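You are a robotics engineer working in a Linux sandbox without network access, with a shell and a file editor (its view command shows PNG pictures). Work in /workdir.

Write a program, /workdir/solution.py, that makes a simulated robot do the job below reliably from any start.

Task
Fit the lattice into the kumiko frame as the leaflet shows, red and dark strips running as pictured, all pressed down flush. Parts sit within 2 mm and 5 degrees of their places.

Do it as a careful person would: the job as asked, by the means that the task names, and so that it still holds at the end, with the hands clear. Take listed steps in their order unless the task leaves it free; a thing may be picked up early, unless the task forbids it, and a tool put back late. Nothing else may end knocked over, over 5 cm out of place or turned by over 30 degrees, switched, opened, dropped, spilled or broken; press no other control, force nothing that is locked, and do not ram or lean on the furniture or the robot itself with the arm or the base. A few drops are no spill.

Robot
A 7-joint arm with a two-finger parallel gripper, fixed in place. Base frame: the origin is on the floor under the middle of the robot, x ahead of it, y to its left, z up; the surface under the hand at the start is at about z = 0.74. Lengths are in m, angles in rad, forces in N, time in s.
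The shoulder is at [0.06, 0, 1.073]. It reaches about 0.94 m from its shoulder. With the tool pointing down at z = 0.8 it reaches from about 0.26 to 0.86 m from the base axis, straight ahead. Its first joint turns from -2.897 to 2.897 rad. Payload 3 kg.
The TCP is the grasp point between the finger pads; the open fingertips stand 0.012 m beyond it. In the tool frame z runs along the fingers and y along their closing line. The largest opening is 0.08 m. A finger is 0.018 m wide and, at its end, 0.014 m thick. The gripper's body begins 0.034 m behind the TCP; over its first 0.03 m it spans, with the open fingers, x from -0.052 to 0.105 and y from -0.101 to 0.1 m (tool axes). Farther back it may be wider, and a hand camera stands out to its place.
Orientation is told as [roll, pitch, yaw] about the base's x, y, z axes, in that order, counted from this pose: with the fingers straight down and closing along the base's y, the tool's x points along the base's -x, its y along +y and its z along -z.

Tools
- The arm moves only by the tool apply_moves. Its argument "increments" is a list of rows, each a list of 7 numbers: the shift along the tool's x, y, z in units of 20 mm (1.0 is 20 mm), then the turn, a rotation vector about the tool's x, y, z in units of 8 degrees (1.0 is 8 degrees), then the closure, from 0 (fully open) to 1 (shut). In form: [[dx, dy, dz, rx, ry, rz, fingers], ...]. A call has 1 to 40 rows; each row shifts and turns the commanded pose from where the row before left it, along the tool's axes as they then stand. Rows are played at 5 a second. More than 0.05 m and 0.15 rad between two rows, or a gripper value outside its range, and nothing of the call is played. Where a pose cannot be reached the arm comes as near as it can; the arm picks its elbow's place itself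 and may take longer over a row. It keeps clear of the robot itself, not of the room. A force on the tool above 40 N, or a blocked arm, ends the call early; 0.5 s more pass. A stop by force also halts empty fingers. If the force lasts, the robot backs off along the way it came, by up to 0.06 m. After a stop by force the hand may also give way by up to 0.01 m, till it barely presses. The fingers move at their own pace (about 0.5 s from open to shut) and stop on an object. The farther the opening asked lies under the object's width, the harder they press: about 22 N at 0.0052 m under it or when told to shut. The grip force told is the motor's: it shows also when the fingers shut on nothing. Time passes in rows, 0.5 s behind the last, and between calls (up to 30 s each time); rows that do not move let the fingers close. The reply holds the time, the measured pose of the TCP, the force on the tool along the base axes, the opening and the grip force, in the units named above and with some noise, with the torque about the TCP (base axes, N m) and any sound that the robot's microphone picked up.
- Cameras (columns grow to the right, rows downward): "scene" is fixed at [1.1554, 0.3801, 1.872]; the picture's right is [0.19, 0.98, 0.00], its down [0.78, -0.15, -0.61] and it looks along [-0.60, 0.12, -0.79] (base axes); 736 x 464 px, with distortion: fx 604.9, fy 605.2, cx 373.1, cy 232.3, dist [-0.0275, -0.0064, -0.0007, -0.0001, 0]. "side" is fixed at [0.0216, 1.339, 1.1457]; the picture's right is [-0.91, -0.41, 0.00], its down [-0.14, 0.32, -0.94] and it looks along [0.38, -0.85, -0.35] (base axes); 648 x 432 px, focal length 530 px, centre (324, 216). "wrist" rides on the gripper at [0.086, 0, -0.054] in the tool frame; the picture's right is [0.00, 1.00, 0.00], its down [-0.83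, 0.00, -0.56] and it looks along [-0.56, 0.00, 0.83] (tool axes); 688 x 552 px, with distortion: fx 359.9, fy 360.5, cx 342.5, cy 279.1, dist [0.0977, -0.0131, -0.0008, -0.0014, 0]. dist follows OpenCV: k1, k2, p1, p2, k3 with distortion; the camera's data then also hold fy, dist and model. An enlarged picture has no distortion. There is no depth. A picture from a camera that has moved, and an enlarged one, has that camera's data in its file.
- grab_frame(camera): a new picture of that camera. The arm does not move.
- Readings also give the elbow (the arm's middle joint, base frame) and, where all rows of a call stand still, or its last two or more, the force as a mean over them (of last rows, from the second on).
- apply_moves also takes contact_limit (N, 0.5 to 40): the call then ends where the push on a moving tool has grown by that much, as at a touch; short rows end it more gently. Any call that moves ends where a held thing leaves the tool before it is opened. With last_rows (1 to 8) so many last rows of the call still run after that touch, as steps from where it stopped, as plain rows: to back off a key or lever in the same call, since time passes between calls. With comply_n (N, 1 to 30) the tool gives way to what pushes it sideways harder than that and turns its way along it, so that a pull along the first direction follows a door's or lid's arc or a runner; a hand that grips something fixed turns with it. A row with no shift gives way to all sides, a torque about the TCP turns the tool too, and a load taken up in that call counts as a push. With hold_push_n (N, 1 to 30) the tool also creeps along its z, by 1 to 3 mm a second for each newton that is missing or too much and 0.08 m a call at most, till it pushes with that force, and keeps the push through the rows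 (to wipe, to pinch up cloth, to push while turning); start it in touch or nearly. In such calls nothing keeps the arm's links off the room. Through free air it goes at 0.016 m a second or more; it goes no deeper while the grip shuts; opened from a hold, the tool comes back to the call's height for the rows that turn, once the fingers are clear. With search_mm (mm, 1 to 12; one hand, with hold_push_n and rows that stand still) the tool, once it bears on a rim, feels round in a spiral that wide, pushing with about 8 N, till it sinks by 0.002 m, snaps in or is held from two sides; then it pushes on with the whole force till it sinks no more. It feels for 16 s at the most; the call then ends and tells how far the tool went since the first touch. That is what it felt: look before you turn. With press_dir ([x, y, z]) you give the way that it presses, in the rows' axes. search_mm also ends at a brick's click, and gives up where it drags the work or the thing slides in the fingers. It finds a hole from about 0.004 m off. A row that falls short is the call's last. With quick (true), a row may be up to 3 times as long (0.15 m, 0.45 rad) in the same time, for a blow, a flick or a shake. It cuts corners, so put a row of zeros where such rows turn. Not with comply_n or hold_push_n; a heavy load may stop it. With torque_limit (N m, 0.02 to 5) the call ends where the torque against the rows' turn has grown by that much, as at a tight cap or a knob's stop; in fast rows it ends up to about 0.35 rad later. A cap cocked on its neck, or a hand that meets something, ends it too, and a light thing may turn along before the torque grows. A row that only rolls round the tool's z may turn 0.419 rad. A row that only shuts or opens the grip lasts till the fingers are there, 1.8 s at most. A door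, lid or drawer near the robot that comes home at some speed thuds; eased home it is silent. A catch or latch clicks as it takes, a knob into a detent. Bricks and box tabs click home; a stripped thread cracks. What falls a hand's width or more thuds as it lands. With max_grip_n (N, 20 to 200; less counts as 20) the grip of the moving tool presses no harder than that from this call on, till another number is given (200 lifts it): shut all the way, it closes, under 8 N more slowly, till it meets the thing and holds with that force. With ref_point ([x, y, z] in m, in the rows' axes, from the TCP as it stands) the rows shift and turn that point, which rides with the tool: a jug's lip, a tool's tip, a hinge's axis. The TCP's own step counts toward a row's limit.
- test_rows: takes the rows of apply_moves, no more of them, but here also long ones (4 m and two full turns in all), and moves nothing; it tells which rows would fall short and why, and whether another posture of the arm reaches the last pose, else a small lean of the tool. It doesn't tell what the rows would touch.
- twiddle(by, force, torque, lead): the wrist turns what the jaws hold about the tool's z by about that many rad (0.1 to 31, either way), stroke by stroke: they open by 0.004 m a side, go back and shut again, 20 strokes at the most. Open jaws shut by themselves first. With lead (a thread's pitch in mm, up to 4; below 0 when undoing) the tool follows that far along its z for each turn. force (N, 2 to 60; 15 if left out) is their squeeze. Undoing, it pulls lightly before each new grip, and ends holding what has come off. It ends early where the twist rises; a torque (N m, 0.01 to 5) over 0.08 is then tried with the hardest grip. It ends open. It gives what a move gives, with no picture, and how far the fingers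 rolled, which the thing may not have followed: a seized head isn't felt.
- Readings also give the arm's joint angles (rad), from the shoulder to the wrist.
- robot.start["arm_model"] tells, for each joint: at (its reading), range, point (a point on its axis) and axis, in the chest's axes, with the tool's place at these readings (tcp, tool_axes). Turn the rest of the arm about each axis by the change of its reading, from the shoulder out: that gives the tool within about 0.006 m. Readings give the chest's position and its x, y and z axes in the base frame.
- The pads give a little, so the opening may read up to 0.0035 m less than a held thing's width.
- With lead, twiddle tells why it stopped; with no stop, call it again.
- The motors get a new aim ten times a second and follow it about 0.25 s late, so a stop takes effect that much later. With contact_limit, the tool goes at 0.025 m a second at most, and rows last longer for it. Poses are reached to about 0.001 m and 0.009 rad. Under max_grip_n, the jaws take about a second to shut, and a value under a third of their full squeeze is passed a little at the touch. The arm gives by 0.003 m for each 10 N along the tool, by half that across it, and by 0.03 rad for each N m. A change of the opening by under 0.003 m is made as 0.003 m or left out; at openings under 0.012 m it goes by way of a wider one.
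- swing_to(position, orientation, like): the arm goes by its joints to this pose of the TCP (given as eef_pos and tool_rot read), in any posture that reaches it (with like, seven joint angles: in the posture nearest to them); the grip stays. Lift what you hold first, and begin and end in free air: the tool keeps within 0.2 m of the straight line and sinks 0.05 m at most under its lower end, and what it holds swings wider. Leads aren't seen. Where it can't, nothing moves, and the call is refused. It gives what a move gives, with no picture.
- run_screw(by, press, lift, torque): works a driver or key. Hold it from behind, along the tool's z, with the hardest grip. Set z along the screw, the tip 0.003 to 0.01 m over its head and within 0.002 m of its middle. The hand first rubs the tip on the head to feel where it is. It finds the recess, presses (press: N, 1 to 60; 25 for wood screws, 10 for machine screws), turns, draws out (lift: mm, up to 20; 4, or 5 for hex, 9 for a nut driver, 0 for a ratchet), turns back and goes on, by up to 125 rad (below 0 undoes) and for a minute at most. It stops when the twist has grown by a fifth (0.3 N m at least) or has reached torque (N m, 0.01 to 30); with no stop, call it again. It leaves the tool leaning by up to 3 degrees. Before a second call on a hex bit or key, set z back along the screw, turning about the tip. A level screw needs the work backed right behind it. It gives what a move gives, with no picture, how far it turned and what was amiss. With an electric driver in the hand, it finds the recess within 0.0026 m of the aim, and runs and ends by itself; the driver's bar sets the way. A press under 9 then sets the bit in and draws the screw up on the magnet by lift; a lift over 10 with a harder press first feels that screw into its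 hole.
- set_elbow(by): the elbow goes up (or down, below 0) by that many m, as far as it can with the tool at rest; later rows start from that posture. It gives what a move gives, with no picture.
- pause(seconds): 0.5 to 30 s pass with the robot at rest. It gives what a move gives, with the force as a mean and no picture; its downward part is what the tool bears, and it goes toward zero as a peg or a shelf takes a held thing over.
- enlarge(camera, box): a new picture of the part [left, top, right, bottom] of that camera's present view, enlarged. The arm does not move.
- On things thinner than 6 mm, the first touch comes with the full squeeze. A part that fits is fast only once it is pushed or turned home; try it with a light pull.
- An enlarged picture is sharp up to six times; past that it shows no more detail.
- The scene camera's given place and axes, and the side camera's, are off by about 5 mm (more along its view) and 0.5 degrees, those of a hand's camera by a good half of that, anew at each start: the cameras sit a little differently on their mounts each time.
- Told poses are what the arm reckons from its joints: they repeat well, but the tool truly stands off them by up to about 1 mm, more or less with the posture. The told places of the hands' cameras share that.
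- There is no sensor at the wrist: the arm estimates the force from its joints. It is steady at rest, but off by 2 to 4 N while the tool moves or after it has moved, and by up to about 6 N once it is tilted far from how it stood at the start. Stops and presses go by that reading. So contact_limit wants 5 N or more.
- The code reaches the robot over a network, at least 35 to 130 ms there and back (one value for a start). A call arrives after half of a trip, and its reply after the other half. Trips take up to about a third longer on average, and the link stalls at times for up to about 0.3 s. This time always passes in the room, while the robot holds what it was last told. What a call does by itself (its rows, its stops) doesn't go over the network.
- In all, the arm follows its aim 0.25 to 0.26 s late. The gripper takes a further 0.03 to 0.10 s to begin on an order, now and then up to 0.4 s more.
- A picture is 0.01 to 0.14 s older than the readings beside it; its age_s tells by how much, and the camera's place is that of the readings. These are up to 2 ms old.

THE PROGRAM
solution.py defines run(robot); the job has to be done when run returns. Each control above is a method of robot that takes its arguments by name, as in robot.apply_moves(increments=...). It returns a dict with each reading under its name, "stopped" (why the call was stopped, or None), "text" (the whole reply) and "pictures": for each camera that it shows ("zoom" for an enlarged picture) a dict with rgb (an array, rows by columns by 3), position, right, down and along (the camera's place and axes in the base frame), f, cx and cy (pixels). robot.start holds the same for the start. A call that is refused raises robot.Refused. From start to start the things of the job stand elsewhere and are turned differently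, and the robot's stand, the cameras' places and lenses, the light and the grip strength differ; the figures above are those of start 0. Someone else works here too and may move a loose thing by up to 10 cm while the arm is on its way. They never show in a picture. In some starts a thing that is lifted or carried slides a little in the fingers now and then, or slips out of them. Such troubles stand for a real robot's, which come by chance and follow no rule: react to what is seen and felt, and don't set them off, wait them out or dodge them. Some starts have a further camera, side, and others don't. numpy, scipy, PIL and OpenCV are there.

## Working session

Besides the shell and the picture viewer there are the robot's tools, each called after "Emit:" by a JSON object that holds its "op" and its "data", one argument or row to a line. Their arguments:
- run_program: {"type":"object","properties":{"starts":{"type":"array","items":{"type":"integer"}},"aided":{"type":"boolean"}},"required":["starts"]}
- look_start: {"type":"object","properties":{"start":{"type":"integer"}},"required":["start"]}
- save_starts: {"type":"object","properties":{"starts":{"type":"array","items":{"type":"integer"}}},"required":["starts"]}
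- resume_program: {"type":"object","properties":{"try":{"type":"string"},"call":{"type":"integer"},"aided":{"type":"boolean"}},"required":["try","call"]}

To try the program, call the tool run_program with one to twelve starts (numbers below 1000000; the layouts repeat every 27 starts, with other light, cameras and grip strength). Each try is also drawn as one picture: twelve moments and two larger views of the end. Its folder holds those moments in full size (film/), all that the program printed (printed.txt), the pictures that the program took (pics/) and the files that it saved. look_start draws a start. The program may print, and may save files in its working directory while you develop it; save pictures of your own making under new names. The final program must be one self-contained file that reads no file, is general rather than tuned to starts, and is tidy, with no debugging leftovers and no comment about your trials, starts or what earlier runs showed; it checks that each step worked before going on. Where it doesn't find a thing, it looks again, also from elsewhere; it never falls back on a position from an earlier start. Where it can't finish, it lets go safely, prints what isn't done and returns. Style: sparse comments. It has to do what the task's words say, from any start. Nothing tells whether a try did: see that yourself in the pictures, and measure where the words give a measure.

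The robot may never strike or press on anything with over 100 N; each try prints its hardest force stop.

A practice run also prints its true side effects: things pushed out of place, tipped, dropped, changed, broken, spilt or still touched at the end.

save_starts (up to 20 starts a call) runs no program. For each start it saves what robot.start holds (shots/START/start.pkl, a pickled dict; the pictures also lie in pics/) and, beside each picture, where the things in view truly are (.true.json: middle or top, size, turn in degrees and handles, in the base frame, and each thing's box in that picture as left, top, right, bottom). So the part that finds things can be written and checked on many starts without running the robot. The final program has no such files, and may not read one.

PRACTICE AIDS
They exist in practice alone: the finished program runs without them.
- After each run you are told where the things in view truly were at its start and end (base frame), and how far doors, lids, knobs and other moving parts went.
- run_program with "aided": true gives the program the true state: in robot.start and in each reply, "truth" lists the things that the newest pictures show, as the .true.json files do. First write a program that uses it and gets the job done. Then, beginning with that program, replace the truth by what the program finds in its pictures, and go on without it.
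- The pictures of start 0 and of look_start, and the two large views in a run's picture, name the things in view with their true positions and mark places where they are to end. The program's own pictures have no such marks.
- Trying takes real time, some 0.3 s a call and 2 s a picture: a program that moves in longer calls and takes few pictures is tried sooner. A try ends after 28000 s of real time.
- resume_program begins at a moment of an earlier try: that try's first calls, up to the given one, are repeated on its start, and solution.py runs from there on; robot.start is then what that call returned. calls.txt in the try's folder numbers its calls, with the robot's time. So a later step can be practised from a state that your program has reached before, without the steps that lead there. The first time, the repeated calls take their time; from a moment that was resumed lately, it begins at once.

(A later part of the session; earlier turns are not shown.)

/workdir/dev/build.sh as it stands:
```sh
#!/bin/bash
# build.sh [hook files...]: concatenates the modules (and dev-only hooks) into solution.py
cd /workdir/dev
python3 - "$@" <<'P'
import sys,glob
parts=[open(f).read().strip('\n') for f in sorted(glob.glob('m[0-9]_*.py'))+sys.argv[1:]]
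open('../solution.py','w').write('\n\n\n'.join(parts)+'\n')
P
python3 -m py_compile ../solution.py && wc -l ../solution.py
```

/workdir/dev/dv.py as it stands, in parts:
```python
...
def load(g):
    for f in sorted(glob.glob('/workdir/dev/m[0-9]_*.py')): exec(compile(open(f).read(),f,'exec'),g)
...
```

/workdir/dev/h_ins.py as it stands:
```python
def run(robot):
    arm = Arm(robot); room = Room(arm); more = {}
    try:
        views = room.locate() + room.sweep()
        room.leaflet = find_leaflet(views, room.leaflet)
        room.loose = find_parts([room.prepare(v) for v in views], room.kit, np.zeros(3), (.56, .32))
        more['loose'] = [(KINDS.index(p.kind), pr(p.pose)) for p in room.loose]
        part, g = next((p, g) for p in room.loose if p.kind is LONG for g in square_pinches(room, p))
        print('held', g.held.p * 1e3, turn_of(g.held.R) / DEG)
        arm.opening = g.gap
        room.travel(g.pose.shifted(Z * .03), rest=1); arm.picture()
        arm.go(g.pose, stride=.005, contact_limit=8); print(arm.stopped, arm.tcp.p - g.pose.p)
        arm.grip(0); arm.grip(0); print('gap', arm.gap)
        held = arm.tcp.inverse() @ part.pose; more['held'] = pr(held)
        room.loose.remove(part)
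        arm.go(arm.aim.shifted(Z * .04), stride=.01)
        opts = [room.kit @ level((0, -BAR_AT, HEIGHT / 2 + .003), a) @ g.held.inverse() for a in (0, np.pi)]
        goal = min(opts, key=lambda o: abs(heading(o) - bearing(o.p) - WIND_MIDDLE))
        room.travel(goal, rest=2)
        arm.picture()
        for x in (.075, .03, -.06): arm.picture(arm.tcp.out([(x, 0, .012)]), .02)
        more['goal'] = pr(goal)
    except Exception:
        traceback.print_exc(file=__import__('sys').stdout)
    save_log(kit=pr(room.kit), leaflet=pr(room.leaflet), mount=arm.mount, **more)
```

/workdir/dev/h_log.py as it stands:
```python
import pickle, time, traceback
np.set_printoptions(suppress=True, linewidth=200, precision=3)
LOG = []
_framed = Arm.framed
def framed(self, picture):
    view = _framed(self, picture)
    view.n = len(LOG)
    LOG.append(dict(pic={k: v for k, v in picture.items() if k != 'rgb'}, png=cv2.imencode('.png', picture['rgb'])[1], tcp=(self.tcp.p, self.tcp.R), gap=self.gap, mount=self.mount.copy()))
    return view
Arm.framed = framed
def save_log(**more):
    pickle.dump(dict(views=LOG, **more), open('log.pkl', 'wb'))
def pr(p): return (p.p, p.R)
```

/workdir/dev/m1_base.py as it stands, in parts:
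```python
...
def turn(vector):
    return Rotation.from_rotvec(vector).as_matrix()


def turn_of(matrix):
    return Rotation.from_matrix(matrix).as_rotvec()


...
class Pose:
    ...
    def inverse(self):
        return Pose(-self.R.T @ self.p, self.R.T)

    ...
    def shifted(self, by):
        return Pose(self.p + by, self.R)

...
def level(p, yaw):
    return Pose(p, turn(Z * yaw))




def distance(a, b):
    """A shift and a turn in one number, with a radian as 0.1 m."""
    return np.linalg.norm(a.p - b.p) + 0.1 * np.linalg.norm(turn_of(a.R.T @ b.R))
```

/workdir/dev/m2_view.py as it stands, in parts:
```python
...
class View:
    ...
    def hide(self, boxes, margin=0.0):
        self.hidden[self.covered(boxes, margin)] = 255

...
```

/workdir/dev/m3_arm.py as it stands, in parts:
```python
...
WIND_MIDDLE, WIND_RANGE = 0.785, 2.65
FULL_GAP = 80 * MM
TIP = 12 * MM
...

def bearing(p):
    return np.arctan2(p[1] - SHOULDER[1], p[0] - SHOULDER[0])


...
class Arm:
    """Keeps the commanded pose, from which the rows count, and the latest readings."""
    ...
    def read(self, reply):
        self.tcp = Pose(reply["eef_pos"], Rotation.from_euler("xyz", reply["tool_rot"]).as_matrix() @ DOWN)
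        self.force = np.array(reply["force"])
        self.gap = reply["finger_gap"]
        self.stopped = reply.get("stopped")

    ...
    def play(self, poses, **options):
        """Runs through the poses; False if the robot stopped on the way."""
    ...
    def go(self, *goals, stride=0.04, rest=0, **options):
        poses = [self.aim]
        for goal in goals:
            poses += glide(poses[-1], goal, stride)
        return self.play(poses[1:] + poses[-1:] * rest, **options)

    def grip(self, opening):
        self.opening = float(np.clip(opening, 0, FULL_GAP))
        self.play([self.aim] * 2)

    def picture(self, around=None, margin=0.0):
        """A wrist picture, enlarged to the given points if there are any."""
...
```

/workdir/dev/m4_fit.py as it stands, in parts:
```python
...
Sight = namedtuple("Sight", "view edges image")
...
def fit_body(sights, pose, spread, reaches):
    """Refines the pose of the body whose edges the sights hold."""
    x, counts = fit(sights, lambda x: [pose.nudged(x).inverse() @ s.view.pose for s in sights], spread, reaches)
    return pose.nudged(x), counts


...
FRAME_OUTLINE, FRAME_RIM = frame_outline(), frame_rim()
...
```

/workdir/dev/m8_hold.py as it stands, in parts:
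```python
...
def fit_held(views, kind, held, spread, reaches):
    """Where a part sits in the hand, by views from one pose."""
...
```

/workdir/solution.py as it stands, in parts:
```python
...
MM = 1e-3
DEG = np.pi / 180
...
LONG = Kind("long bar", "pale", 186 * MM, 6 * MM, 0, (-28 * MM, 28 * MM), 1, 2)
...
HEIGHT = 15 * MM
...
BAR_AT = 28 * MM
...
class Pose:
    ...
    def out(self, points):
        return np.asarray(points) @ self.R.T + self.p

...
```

View /tmp/a.png

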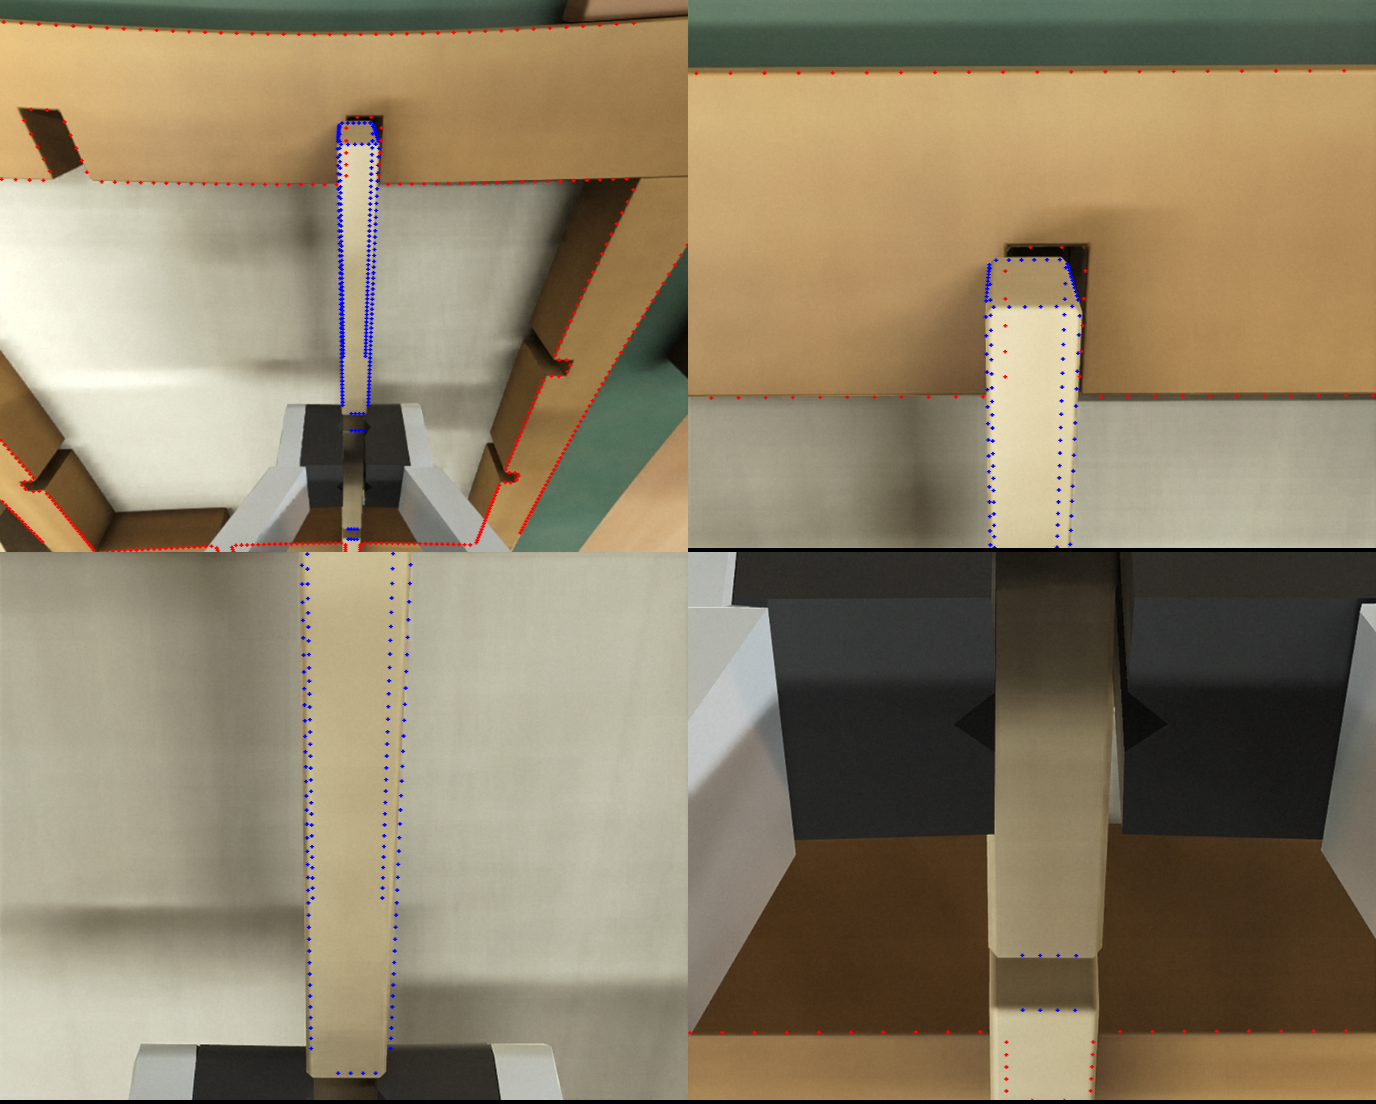

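```bash
cd /workdir/dev; python3 - <<'E'
s=open('h_ins.py').read()
s=s.replace("""        arm.picture()
        for x in (.075, .03, -.06): arm.picture(arm.tcp.out([(x, 0, .012)]), .02)
""","""        V = [arm.picture()] + [arm.picture(arm.tcp.out([(x, 0, .012)]), .02) for x in (.075,)]
        h = Pose([held.p[0], 0, held.p[2]], g.held.R)
        h, q = fit_held(V, LONG, h, [.002, .0005, .0003, .001, .003, .0005], (2, 1.5, 1, .7, .5))
        print('h', h.p * 1e3, turn_of(h.R @ turn(Y * np.pi)) / DEG, q)
        for v in V: v.hide([(arm.tcp @ h, part.half)], .001)
        k, c = fit_body([Sight(v, FRAME_RIM, v.smooth) for v in V], room.kit, [.002, .002, .001, .003, .003, .01], np.array([2, 1.5, 1, .7, .5]) * MM)
        place = min([k @ level((0, -BAR_AT, -HEIGHT / 2), a) for a in (0, np.pi)], key=lambda p: distance(p, arm.tcp @ h))
        rng = np.random.default_rng(1)
        for du, dv, da in [(0, 0, 0)] * 6 + [(a, b, c) for a, b, c in [(0, .6, 0), (0, -.6, 0), (0, 1, 0), (0, -1, 0), (.7, 0, 0), (-.7, 0, 0), (1.2, 0, 0), (-1.2, 0, 0), (0, 0, .4), (0, 0, -.4), (0, 1.6, 0), (2, 0, 0)] for _ in range(2)]:
            at = lambda z: place @ level((du * MM, dv * MM, z), da * DEG) @ h.inverse()
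            arm.go(at(.025).shifted(rng.normal(0, .003, 3) * (1, 1, 0)) @ level((0, 0, 0), rng.normal(0, .03)))
            arm.go(at(.0175), rest=2)
            e0 = place.inverse() @ arm.tcp @ h
            arm.go(at(.009), stride=.001, contact_limit=12, rest=2)
            e = place.inverse() @ arm.tcp @ h
            print('cmd', (du, dv, da), 'hover', np.round(e0.p * 1e3, 2), '%.2f' % (e0.yaw / DEG), 'end', np.round(e.p * 1e3, 2), np.round(turn_of(e.R) / DEG, 2), arm.force, 'STOP' if arm.stopped else '')
            arm.go(arm.aim.shifted(Z * (.02 - e.p[2])), stride=.004)
        arm.picture()
""")
open('h_ins.py','w').write(s)
E
./build.sh h_log.py h_ins.py
```

```text
1104 ../solution.py
```

Emit:
{"op": "run_program", "data": {
  "starts": [19],
  "aided": true
}}

```text
start 19: the program ran to its end; ended at 225 s after 157 calls; force stops 0; side effects: kumiko long is still touched; picture: runs/012_start19/film.png
truly, at the start (base frame, m): long lattice bar middle [0.802, 0.037, 0.756], turned 78.0 degrees; short lattice bar middle [0.666, -0.303, 0.756], turned -16.0 degrees; long lattice bar middle [0.745, 0.14, 0.756], turned -91.0 degrees; short lattice bar middle [0.739, -0.446, 0.756], turned 74.0 degrees; red padauk strip middle [0.69, 0.075, 0.756], turned -86.0 degrees; dark walnut strip middle [0.557, -0.365, 0.756], turned 5.0 degrees; red padauk strip middle [0.666, 0.219, 0.756], turned 52.0 degrees; dark walnut strip middle [0.523, -0.427, 0.756], turned 65.0 degrees; red padauk strip middle [0.615, 0.229, 0.756], turned -101.0 degrees; dark walnut strip middle [0.533, -0.163, 0.756], turned -92.0 degrees; red padauk strip middle [0.564, 0.05, 0.756], turned -169.0 degrees; dark walnut strip middle [0.666, -0.5, 0.756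], turned -43.0 degrees; red padauk strip middle [0.632, 0.148, 0.756], turned 159.0 degrees; dark walnut strip middle [0.644, -0.392, 0.756], turned 163.0 degrees; oak kumiko frame middle [0.665, -0.115, 0.758], turned -90.0 degrees; kumiko kit board middle [0.675, -0.115, 0.748], turned -90.0 degrees
truly, at the end (base frame, m): long lattice bar middle [0.802, 0.037, 0.756], turned 78.0 degrees; short lattice bar middle [0.666, -0.303, 0.756], turned -16.0 degrees; long lattice bar middle [0.637, -0.113, 0.78], turned -90.0 degrees; short lattice bar middle [0.739, -0.446, 0.756], turned 74.0 degrees; red padauk strip middle [0.69, 0.075, 0.756], turned -86.0 degrees; dark walnut strip middle [0.557, -0.365, 0.756], turned 5.0 degrees; red padauk strip middle [0.666, 0.219, 0.756], turned 52.0 degrees; dark walnut strip middle [0.523, -0.427, 0.756], turned 65.0 degrees; red padauk strip middle [0.615, 0.229, 0.756], turned -101.0 degrees; dark walnut strip middle [0.533, -0.163, 0.756], turned -92.0 degrees; red padauk strip middle [0.564, 0.05, 0.756], turned -169.0 degrees; dark walnut strip middle [0.666, -0.5, 0.756], turned -43.0 degrees; red padauk strip middle [0.632, 0.148, 0.756], turned 159.0 degrees; dark walnut strip middle [0.644, -0.392, 0.756], turned 163.0 degrees; oak kumiko frame middle [0.665, -0.115, 0.758], turned -90.0 degrees; kumiko kit board middle [0.675, -0.115, 0.748], turned -90.0 degrees
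-0.06 -0.08 -0.13] [0.7 1.2 0. ] 
cmd (0, 0.6, 0) hover [ 0.26 -0.19 21.21] -0.25 end [-0.14 -0.16 13.01] [-0.06 -0.08 -0.13] [ 1.2  0.6 -0.3] 
cmd (0, -0.6, 0) hover [-0.34 -1.29 21.11] -0.19 end [-0.41 -1.38 14.85] [-0.06 -0.2  -0.19] [0.7 1.7 3.8] 
cmd (0, -0.6, 0) hover [-0.24 -1.51 21.71] -0.25 end [-0.44 -1.5  14.71] [-0.06 -0.08 -0.25] [1.  0.9 2.3] 
cmd (0, 1, 0) hover [ 0.18  0.83 22.03] 0.10 end [-0.3   0.64 14.57] [ 0.05 -0.26  0.1 ] [2.  0.1 2.2] 
cmd (0, 1, 0) hover [-0.01  0.83 22.75] 0.10 end [-0.41  0.84 15.05] [ 0.05 -0.2   0.1 ] [ 1.2  0.8 -0.2] 
cmd (0, -1, 0) hover [-0.03 -1.29 23.03] 0.04 end [-0.12 -1.44 15.03] [ 0.05 -0.14  0.15] [1.8 0.8 0.7] 
cmd (0, -1, 0) hover [-0.32 -1.38 23.45] -0.25 end [-0.52 -1.48 15.25] [ 0.05 -0.2  -0.25] [0.8 0.2 1.2] 
cmd (0.7, 0, 0) hover [ 0.68 -0.02 23.85] -0.36 end [ 0.58 -0.82 16.25] [ 0.05 -0.2  -0.36] [ 0.7  0.9 -0.1] 
cmd (0.7, 0, 0) hover [ 0.67 -0.97 24.03] 0.10 end [ 0.48 -1.06 16.73] [ 0.05 -0.14  0.1 ] [0.8 0.2 0.3] 
cmd (-0.7, 0, 0) hover [-1.02 -0.44 24.45] -0.42 end [-1.11 -0.28 16.45] [ 0.05 -0.2   0.04] [1.6 1.  1.6] 
cmd (-0.7, 0, 0) hover [-0.74 -0.43 25.21] -0.02 end [-0.84 -0.62 16.71] [-0.06 -0.08 -0.02] [1.5 1.  0.7] 
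cmd (1.2, 0, 0) hover [ 1.56 -0.83 25.91] -0.02 end [ 1.36 -0.83 17.41] [-0.06 -0.08 -0.02] [1.8 0.2 1.8] 
cmd (1.2, 0, 0) hover [ 1.56 -0.73 26.11] -0.02 end [ 1.66 -0.53 18.21] [-0.06 -0.08 -0.02] [ 1.9  0.6 -0.2] 
cmd (-1.2, 0, 0) hover [-0.94 -0.27 26.01] 0.10 end [-1.14 -0.16 18.41] [ 0.05 -0.08  0.1 ] [0.9 0.4 1.4] 
cmd (-1.2, 0, 0) hover [-0.84 -0.57 26.51] 0.10 end [-0.74 -0.66 18.71] [ 0.05 -0.08  0.1 ] [0.6 0.3 1.1] 
cmd (0, 0, 0.4) hover [ 0.06 -0.37 27.61] 0.10 end [ 0.16 -0.36 19.51] [ 0.05 -0.08  0.1 ] [ 1.6 -0.6  1. ] 
cmd (0, 0, 0.4) hover [-0.16 -0.6  27.17] 0.10 end [-0.26 -0.47 19.57] [-0.06  0.03  0.15] [0.8 1.3 0.9] 
cmd (0, 0, -0.4) hover [ 0.23 -0.67 27.67] -0.42 end [ 0.23 -0.32 20.07] [-0.06  0.03 -0.3 ] [1.5 0.9 0.8] 
cmd (0, 0, -0.4) hover [ 0.22 -0.34 28.17] -0.70 end [ 0.23 -0.05 20.27] [-0.    0.03 -0.7 ] [1.8 0.5 1.5] 
cmd (0, 1.6, 0) hover [ 0.33  1.09 28.77] -0.02 end [ 0.34  1.6  20.88] [ 0.05  0.03 -0.02] [1.2 2.  0.2] 
cmd (0, 1.6, 0) hover [ 0.63  1.06 29.78] -0.02 end [ 0.54  1.17 20.88] [-0.06  0.03 -0.02] [2.  0.2 0.2] 
cmd (2, 0, 0) hover [ 2.53 -0.24 29.88] -0.02 end [ 2.14 -0.23 21.48] [-0.06  0.03 -0.02] [0.8 1.7 0.4] 
cmd (2, 0, 0) hover [ 2.43 -0.54 29.78] -0.02 end [ 2.74 -0.23 21.68] [-0.06  0.03 -0.02] [0.5 0.6 0. ]
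```

```bash
cd /workdir/dev; cat ../runs/012_start19/printed.txt
```

```text
held [-18.  -0.  11.] [  -0.    -179.709    0.   ]
None [ 0.001 -0.     0.001]
gap 0.0055
h [-19.277  -0.752  11.738] [ 0.004  0.063 -0.007] 0.8443396226415094
cmd (0, 0, 0) hover [-0.31 -0.41 18.1 ] -0.02 end [-0.1  -0.51 10.2 ] [-0.    0.26 -0.02] [2.5 0.5 1.2] 
cmd (0, 0, 0) hover [-0.4  -0.34 18.32] -0.13 end [-0.19 -0.13 10.52] [ 0.05  0.2  -0.13] [0.4 0.4 0.4] 
cmd (0, 0, 0) hover [-0.11 -0.7  19.6 ] -0.02 end [-0.38 -0.39 11.03] [ 0.05  0.15 -0.02] [1.2 0.2 0.7] 
cmd (0, 0, 0) hover [ 0.3  -0.58 19.72] -0.25 end [-0.09 -0.27 11.62] [ 0.05  0.2  -0.25] [1.1 0.4 0.5] 
cmd (0, 0, 0) hover [-0.2  -0.28 20.22] -0.25 end [-0.27 -0.37 12.15] [ 0.05  0.09 -0.25] [0.5 0.9 0.7] 
cmd (0, 0, 0) hover [-0.21 -0.3  20.6 ] -0.30 end [ 0.09 -0.87 12.6 ] [ 0.05  0.26 -0.25] [0.3 1.1 1. ] 
cmd (0, 0.6, 0) hover [ 0.26  0.52 20.81] -0.13 end [-0.03  0.04 12.61] [-0.06 -0.08 -0.13] [0.7 1.2 0. ] 
cmd (0, 0.6, 0) hover [ 0.26 -0.19 21.21] -0.25 end [-0.14 -0.16 13.01] [-0.06 -0.08 -0.13] [ 1.2  0.6 -0.3] 
cmd (0, -0.6, 0) hover [-0.34 -1.29 21.11] -0.19 end [-0.41 -1.38 14.85] [-0.06 -0.2  -0.19] [0.7 1.7 3.8] 
cmd (0, -0.6, 0) hover [-0.24 -1.51 21.71] -0.25 end [-0.44 -1.5  14.71] [-0.06 -0.08 -0.25] [1.  0.9 2.3] 
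cmd (0, 1, 0) hover [ 0.18  0.83 22.03] 0.10 end [-0.3   0.64 14.57] [ 0.05 -0.26  0.1 ] [2.  0.1 2.2] 
cmd (0, 1, 0) hover [-0.01  0.83 22.75] 0.10 end [-0.41  0.84 15.05] [ 0.05 -0.2   0.1 ] [ 1.2  0.8 -0.2] 
cmd (0, -1, 0) hover [-0.03 -1.29 23.03] 0.04 end [-0.12 -1.44 15.03] [ 0.05 -0.14  0.15] [1.8 0.8 0.7] 
cmd (0, -1, 0) hover [-0.32 -1.38 23.45] -0.25 end [-0.52 -1.48 15.25] [ 0.05 -0.2  -0.25] [0.8 0.2 1.2] 
cmd (0.7, 0, 0) hover [ 0.68 -0.02 23.85] -0.36 end [ 0.58 -0.82 16.25] [ 0.05 -0.2  -0.36] [ 0.7  0.9 -0.1] 
cmd (0.7, 0, 0) hover [ 0.67 -0.97 24.03] 0.10 end [ 0.48 -1.06 16.73] [ 0.05 -0.14  0.1 ] [0.8 0.2 0.3] 
cmd (-0.7, 0, 0) hover [-1.02 -0.44 24.45] -0.42 end [-1.11 -0.28 16.45] [ 0.05 -0.2   0.04] [1.6 1.  1.6] 
cmd (-0.7, 0, 0) hover [-0.74 -0.43 25.21] -0.02 end [-0.84 -0.62 16.71] [-0.06 -0.08 -0.02] [1.5 1.  0.7] 
cmd (1.2, 0, 0) hover [ 1.56 -0.83 25.91] -0.02 end [ 1.36 -0.83 17.41] [-0.06 -0.08 -0.02] [1.8 0.2 1.8] 
cmd (1.2, 0, 0) hover [ 1.56 -0.73 26.11] -0.02 end [ 1.66 -0.53 18.21] [-0.06 -0.08 -0.02] [ 1.9  0.6 -0.2] 
cmd (-1.2, 0, 0) hover [-0.94 -0.27 26.01] 0.10 end [-1.14 -0.16 18.41] [ 0.05 -0.08  0.1 ] [0.9 0.4 1.4] 
cmd (-1.2, 0, 0) hover [-0.84 -0.57 26.51] 0.10 end [-0.74 -0.66 18.71] [ 0.05 -0.08  0.1 ] [0.6 0.3 1.1] 
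cmd (0, 0, 0.4) hover [ 0.06 -0.37 27.61] 0.10 end [ 0.16 -0.36 19.51] [ 0.05 -0.08  0.1 ] [ 1.6 -0.6  1. ] 
cmd (0, 0, 0.4) hover [-0.16 -0.6  27.17] 0.10 end [-0.26 -0.47 19.57] [-0.06  0.03  0.15] [0.8 1.3 0.9] 
cmd (0, 0, -0.4) hover [ 0.23 -0.67 27.67] -0.42 end [ 0.23 -0.32 20.07] [-0.06  0.03 -0.3 ] [1.5 0.9 0.8] 
cmd (0, 0, -0.4) hover [ 0.22 -0.34 28.17] -0.70 end [ 0.23 -0.05 20.27] [-0.    0.03 -0.7 ] [1.8 0.5 1.5] 
cmd (0, 1.6, 0) hover [ 0.33  1.09 28.77] -0.02 end [ 0.34  1.6  20.88] [ 0.05  0.03 -0.02] [1.2 2.  0.2] 
cmd (0, 1.6, 0) hover [ 0.63  1.06 29.78] -0.02 end [ 0.54  1.17 20.88] [-0.06  0.03 -0.02] [2.  0.2 0.2] 
cmd (2, 0, 0) hover [ 2.53 -0.24 29.88] -0.02 end [ 2.14 -0.23 21.48] [-0.06  0.03 -0.02] [0.8 1.7 0.4] 
cmd (2, 0, 0) hover [ 2.43 -0.54 29.78] -0.02 end [ 2.74 -0.23 21.68] [-0.06  0.03 -0.02] [0.5 0.6 0. ] 
```

```bash
cd /workdir/dev; cat e3.py e4.py; for r in 006 007 008; do echo == $r; cut -c1-110 ../runs/${r}_start19/printed.txt | head -48; done
```

```text
def run(robot):
    a=Arm(robot)
    w=robot.start['pictures']['wrist'];am=robot.start['arm_model']
    ax=lambda p:np.stack([p['right'],p['down'],p['along']],1)
    Rs=np.array(am['tool_axes']).T
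    print(Rot.from_matrix(Rs@a.R.T).as_rotvec())
    M=a.R.T@ax(w)
    rng=np.random.default_rng(0)
    def rep(tag):
        p=a.pic('wrist',[0,0,100,80]);R=ax(p)@M.T
        print(tag,np.round((a.p-a.P)*1e3,2),np.round(Rot.from_matrix(R@a.Q.T).as_rotvec()*1e3,1),np.round(R.T@(p['position']-a.p)*1e3,1))
    for st in (.001,.0015,.0022,.003,.005,.01):
        for i in range(4):
            P=np.array([.6,.05,.85])+rng.uniform(-.05,.05,3);R=tool(rng.uniform(-1,1))
            rows=a.rows([(P+[0,0,st*3],R)])+a.rows([(P,R)],step=st*1.001,still=2)
            a.take(robot.apply_moves(increments=rows));rep(st)
    for i in range(8):
        P=a.P+[*rng.uniform(-.0005,.0005,2),0];R=Rz(rng.uniform(-.004,.004))@a.Q
        rows=a.rows([(P+[0,0,.003],R),(P,R)],still=2)
        a.take(robot.apply_moves(increments=rows));rep('hop')
    for i in range(3):
        P=a.P-[0,0,.006]
        rows=a.rows([(P,a.Q)],step=.003001,still=1)
        a.take(robot.apply_moves(increments=rows,contact_limit=8));rep('cl')
def run(robot):
    a=Arm(robot)
    rng=np.random.default_rng(1)
    def rep(tag):
        p=a.pic('wrist',[0,0,100,80]);p.pop('rgb');p.update(P=a.P.copy(),Q=a.Q.copy(),tag=tag)
    def one(dp,dr,tag,still=2,**kw):
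        rows=a.rows([(a.P+dp,Rot.from_rotvec(dr).as_matrix()@a.Q)],still=still)
        a.take(robot.apply_moves(increments=rows,**kw));rep(tag)
    rep('start')
    a.go([.62,-.1,.85],tool(.5),still=2);rep('go')
    for tag,still,kw in (('s2',2,{}),('s0',0,{}),('q',2,dict(quick=True))):
      for i in range(24 if tag=='s2' else 12):
        s=rng.uniform(.2,3.)*(-1)**i
        one(np.array([0,0,s*.002]),np.array([0,0,np.radians(s)]),tag,still,**kw)
    a.save()
== 006
[-0.0001002 -0.0011    -0.0001999]
0.001 [ 0.4  -0.08  0.5 ] [ 1.4 -0.4  1.2] [ 85.5   0.3 -54.6]
0.001 [ 0.37 -0.18  0.34] [-3.2  1.6 -3.6] [ 86.2  -0.6 -54. ]
0.001 [-0.46 -0.11  0.61] [ 3.3  0.3 -0.6] [ 85.3   0.4 -54.3]
0.001 [-0.54  0.24 -0.07] [-3.7 -0.5 -2.6] [ 85.4   0.1 -54.5]
0.0015 [0.38 0.15 0.63] [-1.2 -2.7 -3.5] [ 85.6  -0.3 -54.3]
0.0015 [ 0.57  0.17 -0.06] [-1.9 -1.1 -0.5] [ 86.1  -0.5 -54.2]
0.0015 [ 0.16 -0.17  0.38] [-3.5  1.6 -4.2] [ 86.4  -0.6 -53.6]
0.0015 [0.05 0.35 0.66] [ 1.2  4.6 -1.3] [ 85.7  -0.5 -54. ]
0.0022 [-0.11  0.25  0.46] [ 4.6 -0.4 -1.2] [ 85.4  -0.3 -54.3]
0.0022 [ 0.12 -0.15  0.4 ] [ 4.5 -0.2 -0.9] [ 85.8  -0.2 -54.3]
0.0022 [ 0.15 -0.59  0.67] [3.5 1.2 4.4] [ 85.8  -0.2 -54.3]
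0.0022 [0.04 0.47 0.88] [ 3.3 -1.6 -0.8] [ 85.8  -0.4 -54.4]
0.003 [-0.1  -0.16  0.39] [ 5.7 -0.1  3.1] [ 85.7   0.2 -54.1]
0.003 [ 0.55 -0.16  0.69] [-2.   2.   0.3] [ 85.9   0.2 -54.4]
0.003 [-0.13  0.27  0.54] [ 1.1 -3.3  3.1] [ 85.5  -0.  -54.2]
0.003 [ 0.14 -0.75  0.22] [ 2.2 -1.9 -0.1] [ 85.9  -0.5 -54.3]
0.005 [ 0.03 -0.4   0.15] [-0.9 -3.2 -1.8] [ 86.1  -0.5 -54. ]
0.005 [ 0.19 -0.05 -0.01] [-3.3 -0.8  2.9] [ 86.2  -0.8 -54.2]
0.005 [-0.14  0.24  0.51] [-1.   2.5  1. ] [ 85.5  -0.4 -54.1]
0.005 [-0.42 -0.11  0.61] [-0.7 -0.7 -4. ] [ 85.5  -0.2 -54. ]
0.01 [-0.27 -0.44  0.47] [-0.6  1.3 -1.5] [ 86.2  -0.6 -54.1]
0.01 [-0.67 -0.35  0.09] [-1.4 -3.3  3.3] [ 86.5  -0.8 -54.1]
0.01 [-0.29 -0.3   0.36] [-5.1  0.2 -4.1] [ 86.4  -0.9 -54.1]
0.01 [-0.17  0.34  0.78] [-4.8  1.8 -0.8] [ 86.6  -0.8 -54. ]
hop [ 0.28 -0.14  0.88] [-4.8  1.7 -3.8] [ 86.7  -0.7 -54. ]
hop [-0.04 -0.02  1.08] [-4.8  1.7 -1.7] [ 86.7  -0.7 -54. ]
hop [-0.44 -0.44  0.78] [-4.8  1.7  0.2] [ 86.6  -0.8 -54.1]
hop [ 0.32 -0.28  0.78] [-4.6  2.  -3.6] [ 86.3  -0.5 -54.2]
hop [ 0.48 -0.21  0.88] [-4.6  1.8 -4.5] [ 86.3  -0.7 -54.2]
hop [-0.15 -0.43  0.68] [-4.8  1.5 -0.5] [ 86.2  -0.4 -54.3]
hop [-0.41 -0.35  0.78] [-4.8  1.5 -3.8] [ 86.3  -0.4 -54.4]
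hop [-0.08 -0.59  0.18] [-4.8  1.5 -0.4] [ 86.2  -0.5 -54.3]
cl [ 0.02 -0.49  0.18] [-5.2  1.9 -0. ] [ 86.3  -0.5 -53.8]
cl [-0.38  0.21  0.68] [-5.1  1.8 -0.7] [ 86.3  -0.7 -54.1]
cl [-0.28  0.11  0.48] [-4.8  1.8 -0.4] [ 86.5  -0.7 -54.4]
== 007
go err mm [-0.2 -0.1 -0.3] rot [ 0.0041 -0.0012 -0.001 ] F [-0.1, -0.1, 0.0] gap 0.08 0.1 None []
== 008
go err mm [-0.5  0.2 -0.8] rot [ 0.0027 -0.0008 -0.001 ] F [0.6, 0.1, 0.4] gap 0.08 0.1 None []
```

```bash
cd /workdir/dev; cat > /tmp/v.py <<'E'
import pickle,numpy as np
from scipy.spatial.transform import Rotation as Rot
np.set_printoptions(suppress=True,linewidth=200,precision=2)
L=pickle.load(open('/workdir/runs/008_start19/log.pkl','rb'))
ax=lambda p:np.stack([p['right'],p['down'],p['along']],1)
M=L[0]['R'].T@ax(L[0])
last=None
for p in L[1:]:
    R=ax(p)@M.T
    if last is not None:
        print(p['tag'],'dz %.2f dyaw %.2f'%((p['P'][2]-last['P'][2])*1e3,np.degrees(Rot.from_matrix(p['Q']@last['Q'].T).as_rotvec()[2])),'res',(p['tcp']-p['P'])*1e3,np.degrees(Rot.from_matrix(R@p['Q'].T).as_rotvec()),'moved',(p['tcp']-last['tcp'])*1e3,'dq',(p['q']-last['q'])*1e3)
    last=p
E
python3 /tmp/v.py | cut -c1-170
```

```text
s2 dz 3.27 dyaw 1.63 res [-0.4   0.2   0.33] [ 0.11  0.01 -0.14] moved [0.1 0.  4.4] dq [ -6.  -9.   4.   2.  -7.   7. -21.]
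s2 dz -5.72 dyaw -2.86 res [-0.5   0.1   0.36] [ 0.12 -0.01 -0.12] moved [-0.1 -0.1 -5.7] dq [  7.  12.  -5.  -2.  11. -11.  42.]
s2 dz 1.21 dyaw 0.60 res [-0.6   0.1  -0.15] [ 0.1  -0.01 -0.2 ] moved [-0.1  0.   0.7] dq [-1. -1.  0.  0. -4.  2. -7.]
s2 dz -5.71 dyaw -2.86 res [-0.3   0.    0.06] [ 0.13 -0.02  0.02] moved [ 0.3 -0.1 -5.5] dq [  5.  12.  -4.   0.  13. -10.  37.]
s2 dz 2.15 dyaw 1.07 res [-0.4   0.    0.12] [ 0.13 -0.02 -0.05] moved [-0.1  0.   2.2] dq [ -4.  -4.   2.   0.  -6.   3. -14.]
s2 dz -2.77 dyaw -1.39 res [-0.5   0.    0.59] [ 0.12 -0.02 -0.02] moved [-0.1  0.  -2.3] dq [ 4.  6. -2.  0.  6. -5. 19.]
s2 dz 5.04 dyaw 2.52 res [-0.5   0.2  -0.05] [ 0.13  0.02 -0.15] moved [0.  0.2 4.4] dq [ -5. -11.   5.   0. -11.   9. -33.]
s2 dz -2.69 dyaw -1.35 res [-0.6   0.1   0.44] [ 0.13 -0.01  0.19] moved [-0.1 -0.1 -2.2] dq [ 1.  5. -1.  0.  5. -4. 14.]
s2 dz 3.48 dyaw 1.74 res [-0.4   0.   -0.04] [ 0.12  0.01 -0.04] moved [ 0.2 -0.1  3. ] dq [ -3.  -7.   3.   0.  -7.   5. -21.]
s2 dz -0.55 dyaw -0.28 res [-0.4   0.    0.52] [0.12 0.01 0.23] moved [0. 0. 0.] dq [0. 0. 0. 0. 0. 0. 0.]
s2 dz 4.62 dyaw 2.31 res [-0.6  0.2  0.2] [ 0.11  0.   -0.25] moved [-0.2  0.2  4.3] dq [ -5. -10.   4.   2.  -7.   9. -28.]
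s2 dz -3.41 dyaw -1.71 res [-0.5   0.1   0.01] [ 0.11 -0.    0.09] moved [ 0.1 -0.1 -3.6] dq [ 3.  9. -2.  0.  6. -7. 21.]
s2 dz 2.25 dyaw 1.12 res [-0.4   0.2  -0.13] [ 0.12 -0.01 -0.01] moved [0.1 0.1 2.1] dq [ -3.  -6.   2.   0.  -6.   4. -16.]
s2 dz -4.82 dyaw -2.41 res [-0.5  -0.2  -0.52] [ 0.1  -0.03  0.14] moved [-0.1 -0.4 -5.2] dq [  5.  11.  -4.  -2.   9. -11.  34.]
s2 dz 2.10 dyaw 1.05 res [-0.4  -0.2   0.18] [ 0.1  -0.04 -0.03] moved [0.1 0.  2.8] dq [ -2.  -5.   2.   2.  -3.   5. -13.]
s2 dz -2.94 dyaw -1.47 res [-0.4  -0.2   0.22] [ 0.08 -0.06 -0.04] moved [ 0.   0.  -2.9] dq [ 2.  7. -4.  0.  5. -5. 23.]
s2 dz 1.15 dyaw 0.58 res [-0.6  -0.2  -0.03] [ 0.1  -0.07 -0.13] moved [-0.2  0.   0.9] dq [ 0. -4.  2.  0. -2.  2. -7.]
s2 dz -2.66 dyaw -1.33 res [-0.5   0.1   0.03] [ 0.09 -0.07  0.2 ] moved [ 0.1  0.3 -2.6] dq [ 2.  7. -2. -2.  4. -5. 14.]
s2 dz 1.54 dyaw 0.77 res [-0.6  -0.1  -0.41] [ 0.1  -0.04 -0.07] moved [-0.1 -0.2  1.1] dq [-2. -3.  0.  2. -2.  1. -7.]
s2 dz -1.87 dyaw -0.93 res [ 0.2   0.4  -0.04] [ 0.09 -0.04 -0.14] moved [ 0.8  0.5 -1.5] dq [ 3.  5. -1. -4.  3. -1. 16.]
s2 dz 4.60 dyaw 2.30 res [-0.8  -0.1  -0.14] [ 0.1  -0.03 -0.06] moved [-1.  -0.5  4.5] dq [ -7. -12.   5.   4. -10.   8. -35.]
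s2 dz -1.97 dyaw -0.99 res [-0.6  -0.1   0.03] [ 0.09 -0.03 -0.09] moved [ 0.2  0.  -1.8] dq [ 2.  5. -2.  0.  5. -5. 16.]
s2 dz 3.12 dyaw 1.56 res [-0.6   0.   -0.09] [ 0.08 -0.03 -0.14] moved [0.  0.1 3. ] dq [ -3.  -7.   4.   0.  -7.   7. -23.]
s2 dz -5.89 dyaw -2.95 res [-0.4  0.1 -0.3] [ 0.08 -0.07  0.14] moved [ 0.2  0.1 -6.1] dq [  5.  14.  -4.  -2.  11. -12.  40.]
s0 dz 5.79 dyaw 2.89 res [-0.3   0.3  -0.48] [ 0.07 -0.05 -0.04] moved [0.1 0.2 5.6] dq [ -7. -12.   5.   2. -13.  10. -40.]
s0 dz -4.46 dyaw -2.23 res [-0.1   0.1   0.08] [ 0.07 -0.01 -0.12] moved [ 0.2 -0.2 -3.9] dq [ 5.  8. -5. -2.  9. -7. 35.]
s0 dz 3.43 dyaw 1.72 res [-0.2   0.3  -0.05] [ 0.06 -0.    0.06] moved [-0.1  0.2  3.3] dq [ -3.  -7.   5.   0.  -7.   7. -28.]
s0 dz -1.95 dyaw -0.98 res [-0.3  0.4 -0.3] [ 0.06 -0.   -0.01] moved [-0.1  0.1 -2.2] dq [ 1.  6. -1.  0.  4. -3. 16.]
s0 dz 1.30 dyaw 0.65 res [-0.3  0.4 -0.4] [ 0.07  0.01 -0.13] moved [0.  0.  1.2] dq [-1. -4.  0.  0. -2.  2. -7.]
s0 dz -5.83 dyaw -2.92 res [-0.2   0.   -0.17] [ 0.07  0.   -0.15] moved [ 0.1 -0.4 -5.6] dq [  7.  12.  -6.  -2.  10. -11.  43.]
s0 dz 3.29 dyaw 1.64 res [-0.4   0.3  -0.16] [ 0.06 -0.01 -0.2 ] moved [-0.2  0.3  3.3] dq [ -4.  -7.   4.   2.  -7.   5. -24.]
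s0 dz -1.05 dyaw -0.52 res [-0.5   0.1  -0.61] [ 0.07  0.01 -0.22] moved [-0.1 -0.2 -1.5] dq [ 0.  4.  0.  0.  4. -1.  8.]
s0 dz 3.89 dyaw 1.95 res [ 0.1 -0.4  0.1] [ 0.06 -0.01 -0.29] moved [ 0.6 -0.5  4.6] dq [ -5.  -9.   3.  -2.  -9.   8. -27.]
s0 dz -4.75 dyaw -2.37 res [-0.1  -0.1   0.14] [0.05 0.02 0.06] moved [-0.2  0.3 -4.7] dq [ 5.  9. -3.  0.  7. -8. 29.]
s0 dz 3.83 dyaw 1.92 res [-0.2   0.2  -0.39] [ 0.07 -0.   -0.09] moved [-0.1  0.3  3.3] dq [ -5.  -7.   3.   2.  -7.   5. -24.]
s0 dz -5.54 dyaw -2.77 res [-0.3  -0.1   0.25] [ 0.05  0.02 -0.12] moved [-0.1 -0.3 -4.9] dq [ 7. 12. -5. -2. 11. -9. 40.]
q dz 0.62 dyaw 0.31 res [-0.3   0.   -0.27] [ 0.04 -0.01  0.15] moved [0.  0.1 0.1] dq [-4. -2.  2.  0. -2.  0. -9.]
q dz -3.36 dyaw -1.68 res [-0.3  -0.2  -0.01] [ 0.06  0.   -0.05] moved [ 0.  -0.2 -3.1] dq [ 6.  7. -4.  0.  7. -5. 28.]
q dz 2.97 dyaw 1.49 res [-0.1  -0.4   0.22] [ 0.05 -0.   -0.04] moved [ 0.2 -0.2  3.2] dq [ -4.  -7.   4.   0.  -7.   5. -21.]
q dz -0.75 dyaw -0.37 res [-0.2  -0.4  -0.24] [ 0.03  0.01 -0.14] moved [-0.1  0.  -1.2] dq [ 0.  4. -2.  0.  3. -2.  7.]
q dz 3.99 dyaw 2.00 res [-0.3  -0.2   0.47] [ 0.04 -0.01  0.08] moved [-0.1  0.2  4.7] dq [ -5. -12.   5.   2. -10.   9. -33.]
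q dz -5.17 dyaw -2.59 res [-0.3  -0.3  -0.05] [ 0.05 -0.    0.15] moved [ 0.  -0.1 -5.7] dq [  5.  14.  -3.  -2.  10. -10.  38.]
q dz 3.72 dyaw 1.86 res [-0.3  -0.1   0.53] [ 0.02 -0.05  0.08] moved [0.  0.2 4.3] dq [ -3. -11.   3.   2.  -8.   7. -26.]
q dz -1.86 dyaw -0.93 res [-0.3  -0.3  -0.02] [ 0.02 -0.07 -0.  ] moved [ 0.  -0.2 -2.4] dq [ 1.  5. -1.  0.  5. -6. 14.]
q dz 5.10 dyaw 2.55 res [-0.3  -0.1  -0.32] [ 0.04 -0.08  0.14] moved [0.  0.2 4.8] dq [ -7. -12.   7.   0. -11.   9. -38.]
q dz -3.25 dyaw -1.63 res [-0.2  -0.2  -0.07] [ 0.03 -0.07  0.07] moved [ 0.1 -0.1 -3. ] dq [ 4.  7. -4.  0.  6. -5. 24.]
q dz 3.26 dyaw 1.63 res [-0.5  -0.3  -0.13] [ 0.03 -0.07 -0.06] moved [-0.3 -0.1  3.2] dq [ -4.  -7.   4.   0.  -7.   5. -21.]
q dz -4.62 dyaw -2.31 res [-0.2   0.   -0.21] [ 0.02 -0.07  0.06] moved [ 0.3  0.3 -4.7] dq [ 4. 11. -6.  0.  8. -9. 32.]
```

```bash
cd /workdir/dev; python3 - <<'E'
s=open('m3_arm.py').read()
s=s.replace('''    def grip(self, opening):''','''    def settle(self, goal, tolerance=(0.15 * MM, 0.15 * MM, 0.6 * MM, 0.004, 0.004, 0.0015), tries=25):
        """Comes closer to goal than the arm's smallest step: each axis that is off goes out and back."""
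        self.go(goal, stride=0.01, rest=1)
        for count in range(tries):
            miss = np.r_[self.tcp.p - goal.p, turn_of(self.tcp.R @ goal.R.T)]
            off = abs(miss) > np.array(tolerance) * (1 + count / tries)
            if not off.any():
                break
            known = np.clip(miss, -STEP / 2, STEP / 2)
            self.aim = swung(self.aim, (miss - 0.75 * known) * off)
            away = off * STEP * (2.2 + count * 0.618 % 1) * np.r_[-np.sign(miss[:2]), 1, 0.7, 0.7, 1]
            self.play([swung(goal, away), goal, goal])

    def grip(self, opening):''')
s=s.replace('''def bearing(p):''','''def swung(pose, step):
    """Shifted by step[:3] and turned by step[3:], both in the base's axes."""
    return Pose(pose.p + step[:3], turn(step[3:]) @ pose.R)


def bearing(p):''')
s=s.replace("FULL_GAP = 80 * MM","STEP = np.array([MM] * 3 + [0.5 * DEG] * 3)\nFULL_GAP = 80 * MM")
open('m3_arm.py','w').write(s)
s=open('h_ins.py').read()
a=s.index("        for du, dv, da in");b=s.index("        arm.picture()\n        more['goal']")
s=s[:a]+"""        for du, dv, da in [(0, v, 0) for v in (0, .3, -.3, .6, -.6, .9, -.9, 1.2, -1.2, 1.5)] + [(u, -.2, 0) for u in (.4, -.4, .7, -.7, 1, -1, 1.4, -1.4)] + [(0, -.2, a) for a in (.25, -.25, .5, -.5, .75, -.75)]:
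            at = lambda z: place @ level((du * MM, dv * MM, z), da * DEG) @ h.inverse()
            n0 = CALLS[0]; arm.settle(at(.017))
            e0 = place.inverse() @ arm.tcp @ h
            arm.go(at(.009), stride=.001, contact_limit=12, rest=2)
            e = place.inverse() @ arm.tcp @ h
            print((du, dv, da), CALLS[0] - n0, np.round(e0.p * 1e3, 2), '%.2f' % (e0.yaw / DEG), 'end', np.round(e.p * 1e3, 2), np.round(turn_of(e.R) / DEG, 2), arm.force, 'STOP' if arm.stopped else '')
            arm.go(arm.aim.shifted(Z * (.018 - e.p[2])), stride=.004)
"""+s[b:]
open('h_ins.py','w').write(s)
s=open('h_log.py').read()
s+='''
CALLS = [0]
_read = Arm.read
def read(self, reply):
    CALLS[0] += 1; self.reply = reply
    _read(self, reply)
Arm.read = read
import builtins, io
OUT = io.StringIO()
def print(*a, **k):
    k.pop('file', None); builtins.print(*a, file=OUT, **k); open('out.txt', 'w').write(OUT.getvalue())
'''
open('h_log.py','w').write(s)
E
sed -i "s/traceback.print_exc(file=__import__('sys').stdout)/print(traceback.format_exc())/" h_ins.py
./build.sh h_log.py h_ins.py
```

```text
1133 ../solution.py
```

Emit:
{"op": "run_program", "data": {
  "starts": [19],
  "aided": true
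}}

```text
start 19: the program ran to its end; ended at 286 s after 209 calls; force stops 0; side effects: kumiko long is still touched; picture: runs/013_start19/film.png
truly, at the start (base frame, m): long lattice bar middle [0.802, 0.037, 0.756], turned 78.0 degrees; short lattice bar middle [0.666, -0.303, 0.756], turned -16.0 degrees; long lattice bar middle [0.745, 0.14, 0.756], turned -91.0 degrees; short lattice bar middle [0.739, -0.446, 0.756], turned 74.0 degrees; red padauk strip middle [0.69, 0.075, 0.756], turned -86.0 degrees; dark walnut strip middle [0.557, -0.365, 0.756], turned 5.0 degrees; red padauk strip middle [0.666, 0.219, 0.756], turned 52.0 degrees; dark walnut strip middle [0.523, -0.427, 0.756], turned 65.0 degrees; red padauk strip middle [0.615, 0.229, 0.756], turned -101.0 degrees; dark walnut strip middle [0.533, -0.163, 0.756], turned -92.0 degrees; red padauk strip middle [0.564, 0.05, 0.756], turned -169.0 degrees; dark walnut strip middle [0.666, -0.5, 0.756], turned -43.0 degrees; red padauk strip middle [0.632, 0.148, 0.756], turned 159.0 degrees; dark walnut strip middle [0.644, -0.392, 0.756], turned 163.0 degrees; oak kumiko frame middle [0.665, -0.115, 0.758], turned -90.0 degrees; kumiko kit board middle [0.675, -0.115, 0.748], turned -90.0 degrees
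truly, at the end (base frame, m): long lattice bar middle [0.802, 0.037, 0.756], turned 78.0 degrees; short lattice bar middle [0.666, -0.303, 0.756], turned -16.0 degrees; long lattice bar middle [0.636, -0.115, 0.776], turned -91.0 degrees; short lattice bar middle [0.739, -0.446, 0.756], turned 74.0 degrees; red padauk strip middle [0.69, 0.075, 0.756], turned -86.0 degrees; dark walnut strip middle [0.557, -0.365, 0.756], turned 5.0 degrees; red padauk strip middle [0.666, 0.219, 0.756], turned 52.0 degrees; dark walnut strip middle [0.523, -0.427, 0.756], turned 65.0 degrees; red padauk strip middle [0.615, 0.229, 0.756], turned -101.0 degrees; dark walnut strip middle [0.533, -0.163, 0.756], turned -92.0 degrees; red padauk strip middle [0.564, 0.05, 0.756], turned -169.0 degrees; dark walnut strip middle [0.666, -0.5, 0.756], turned -43.0 degrees; red padauk strip middle [0.632, 0.148, 0.756], turned 159.0 degrees; dark walnut strip middle [0.644, -0.392, 0.756], turned 163.0 degrees; oak kumiko frame middle [0.665, -0.115, 0.758], turned -90.0 degrees; kumiko kit board middle [0.675, -0.115, 0.748], turned -90.0 degrees
```

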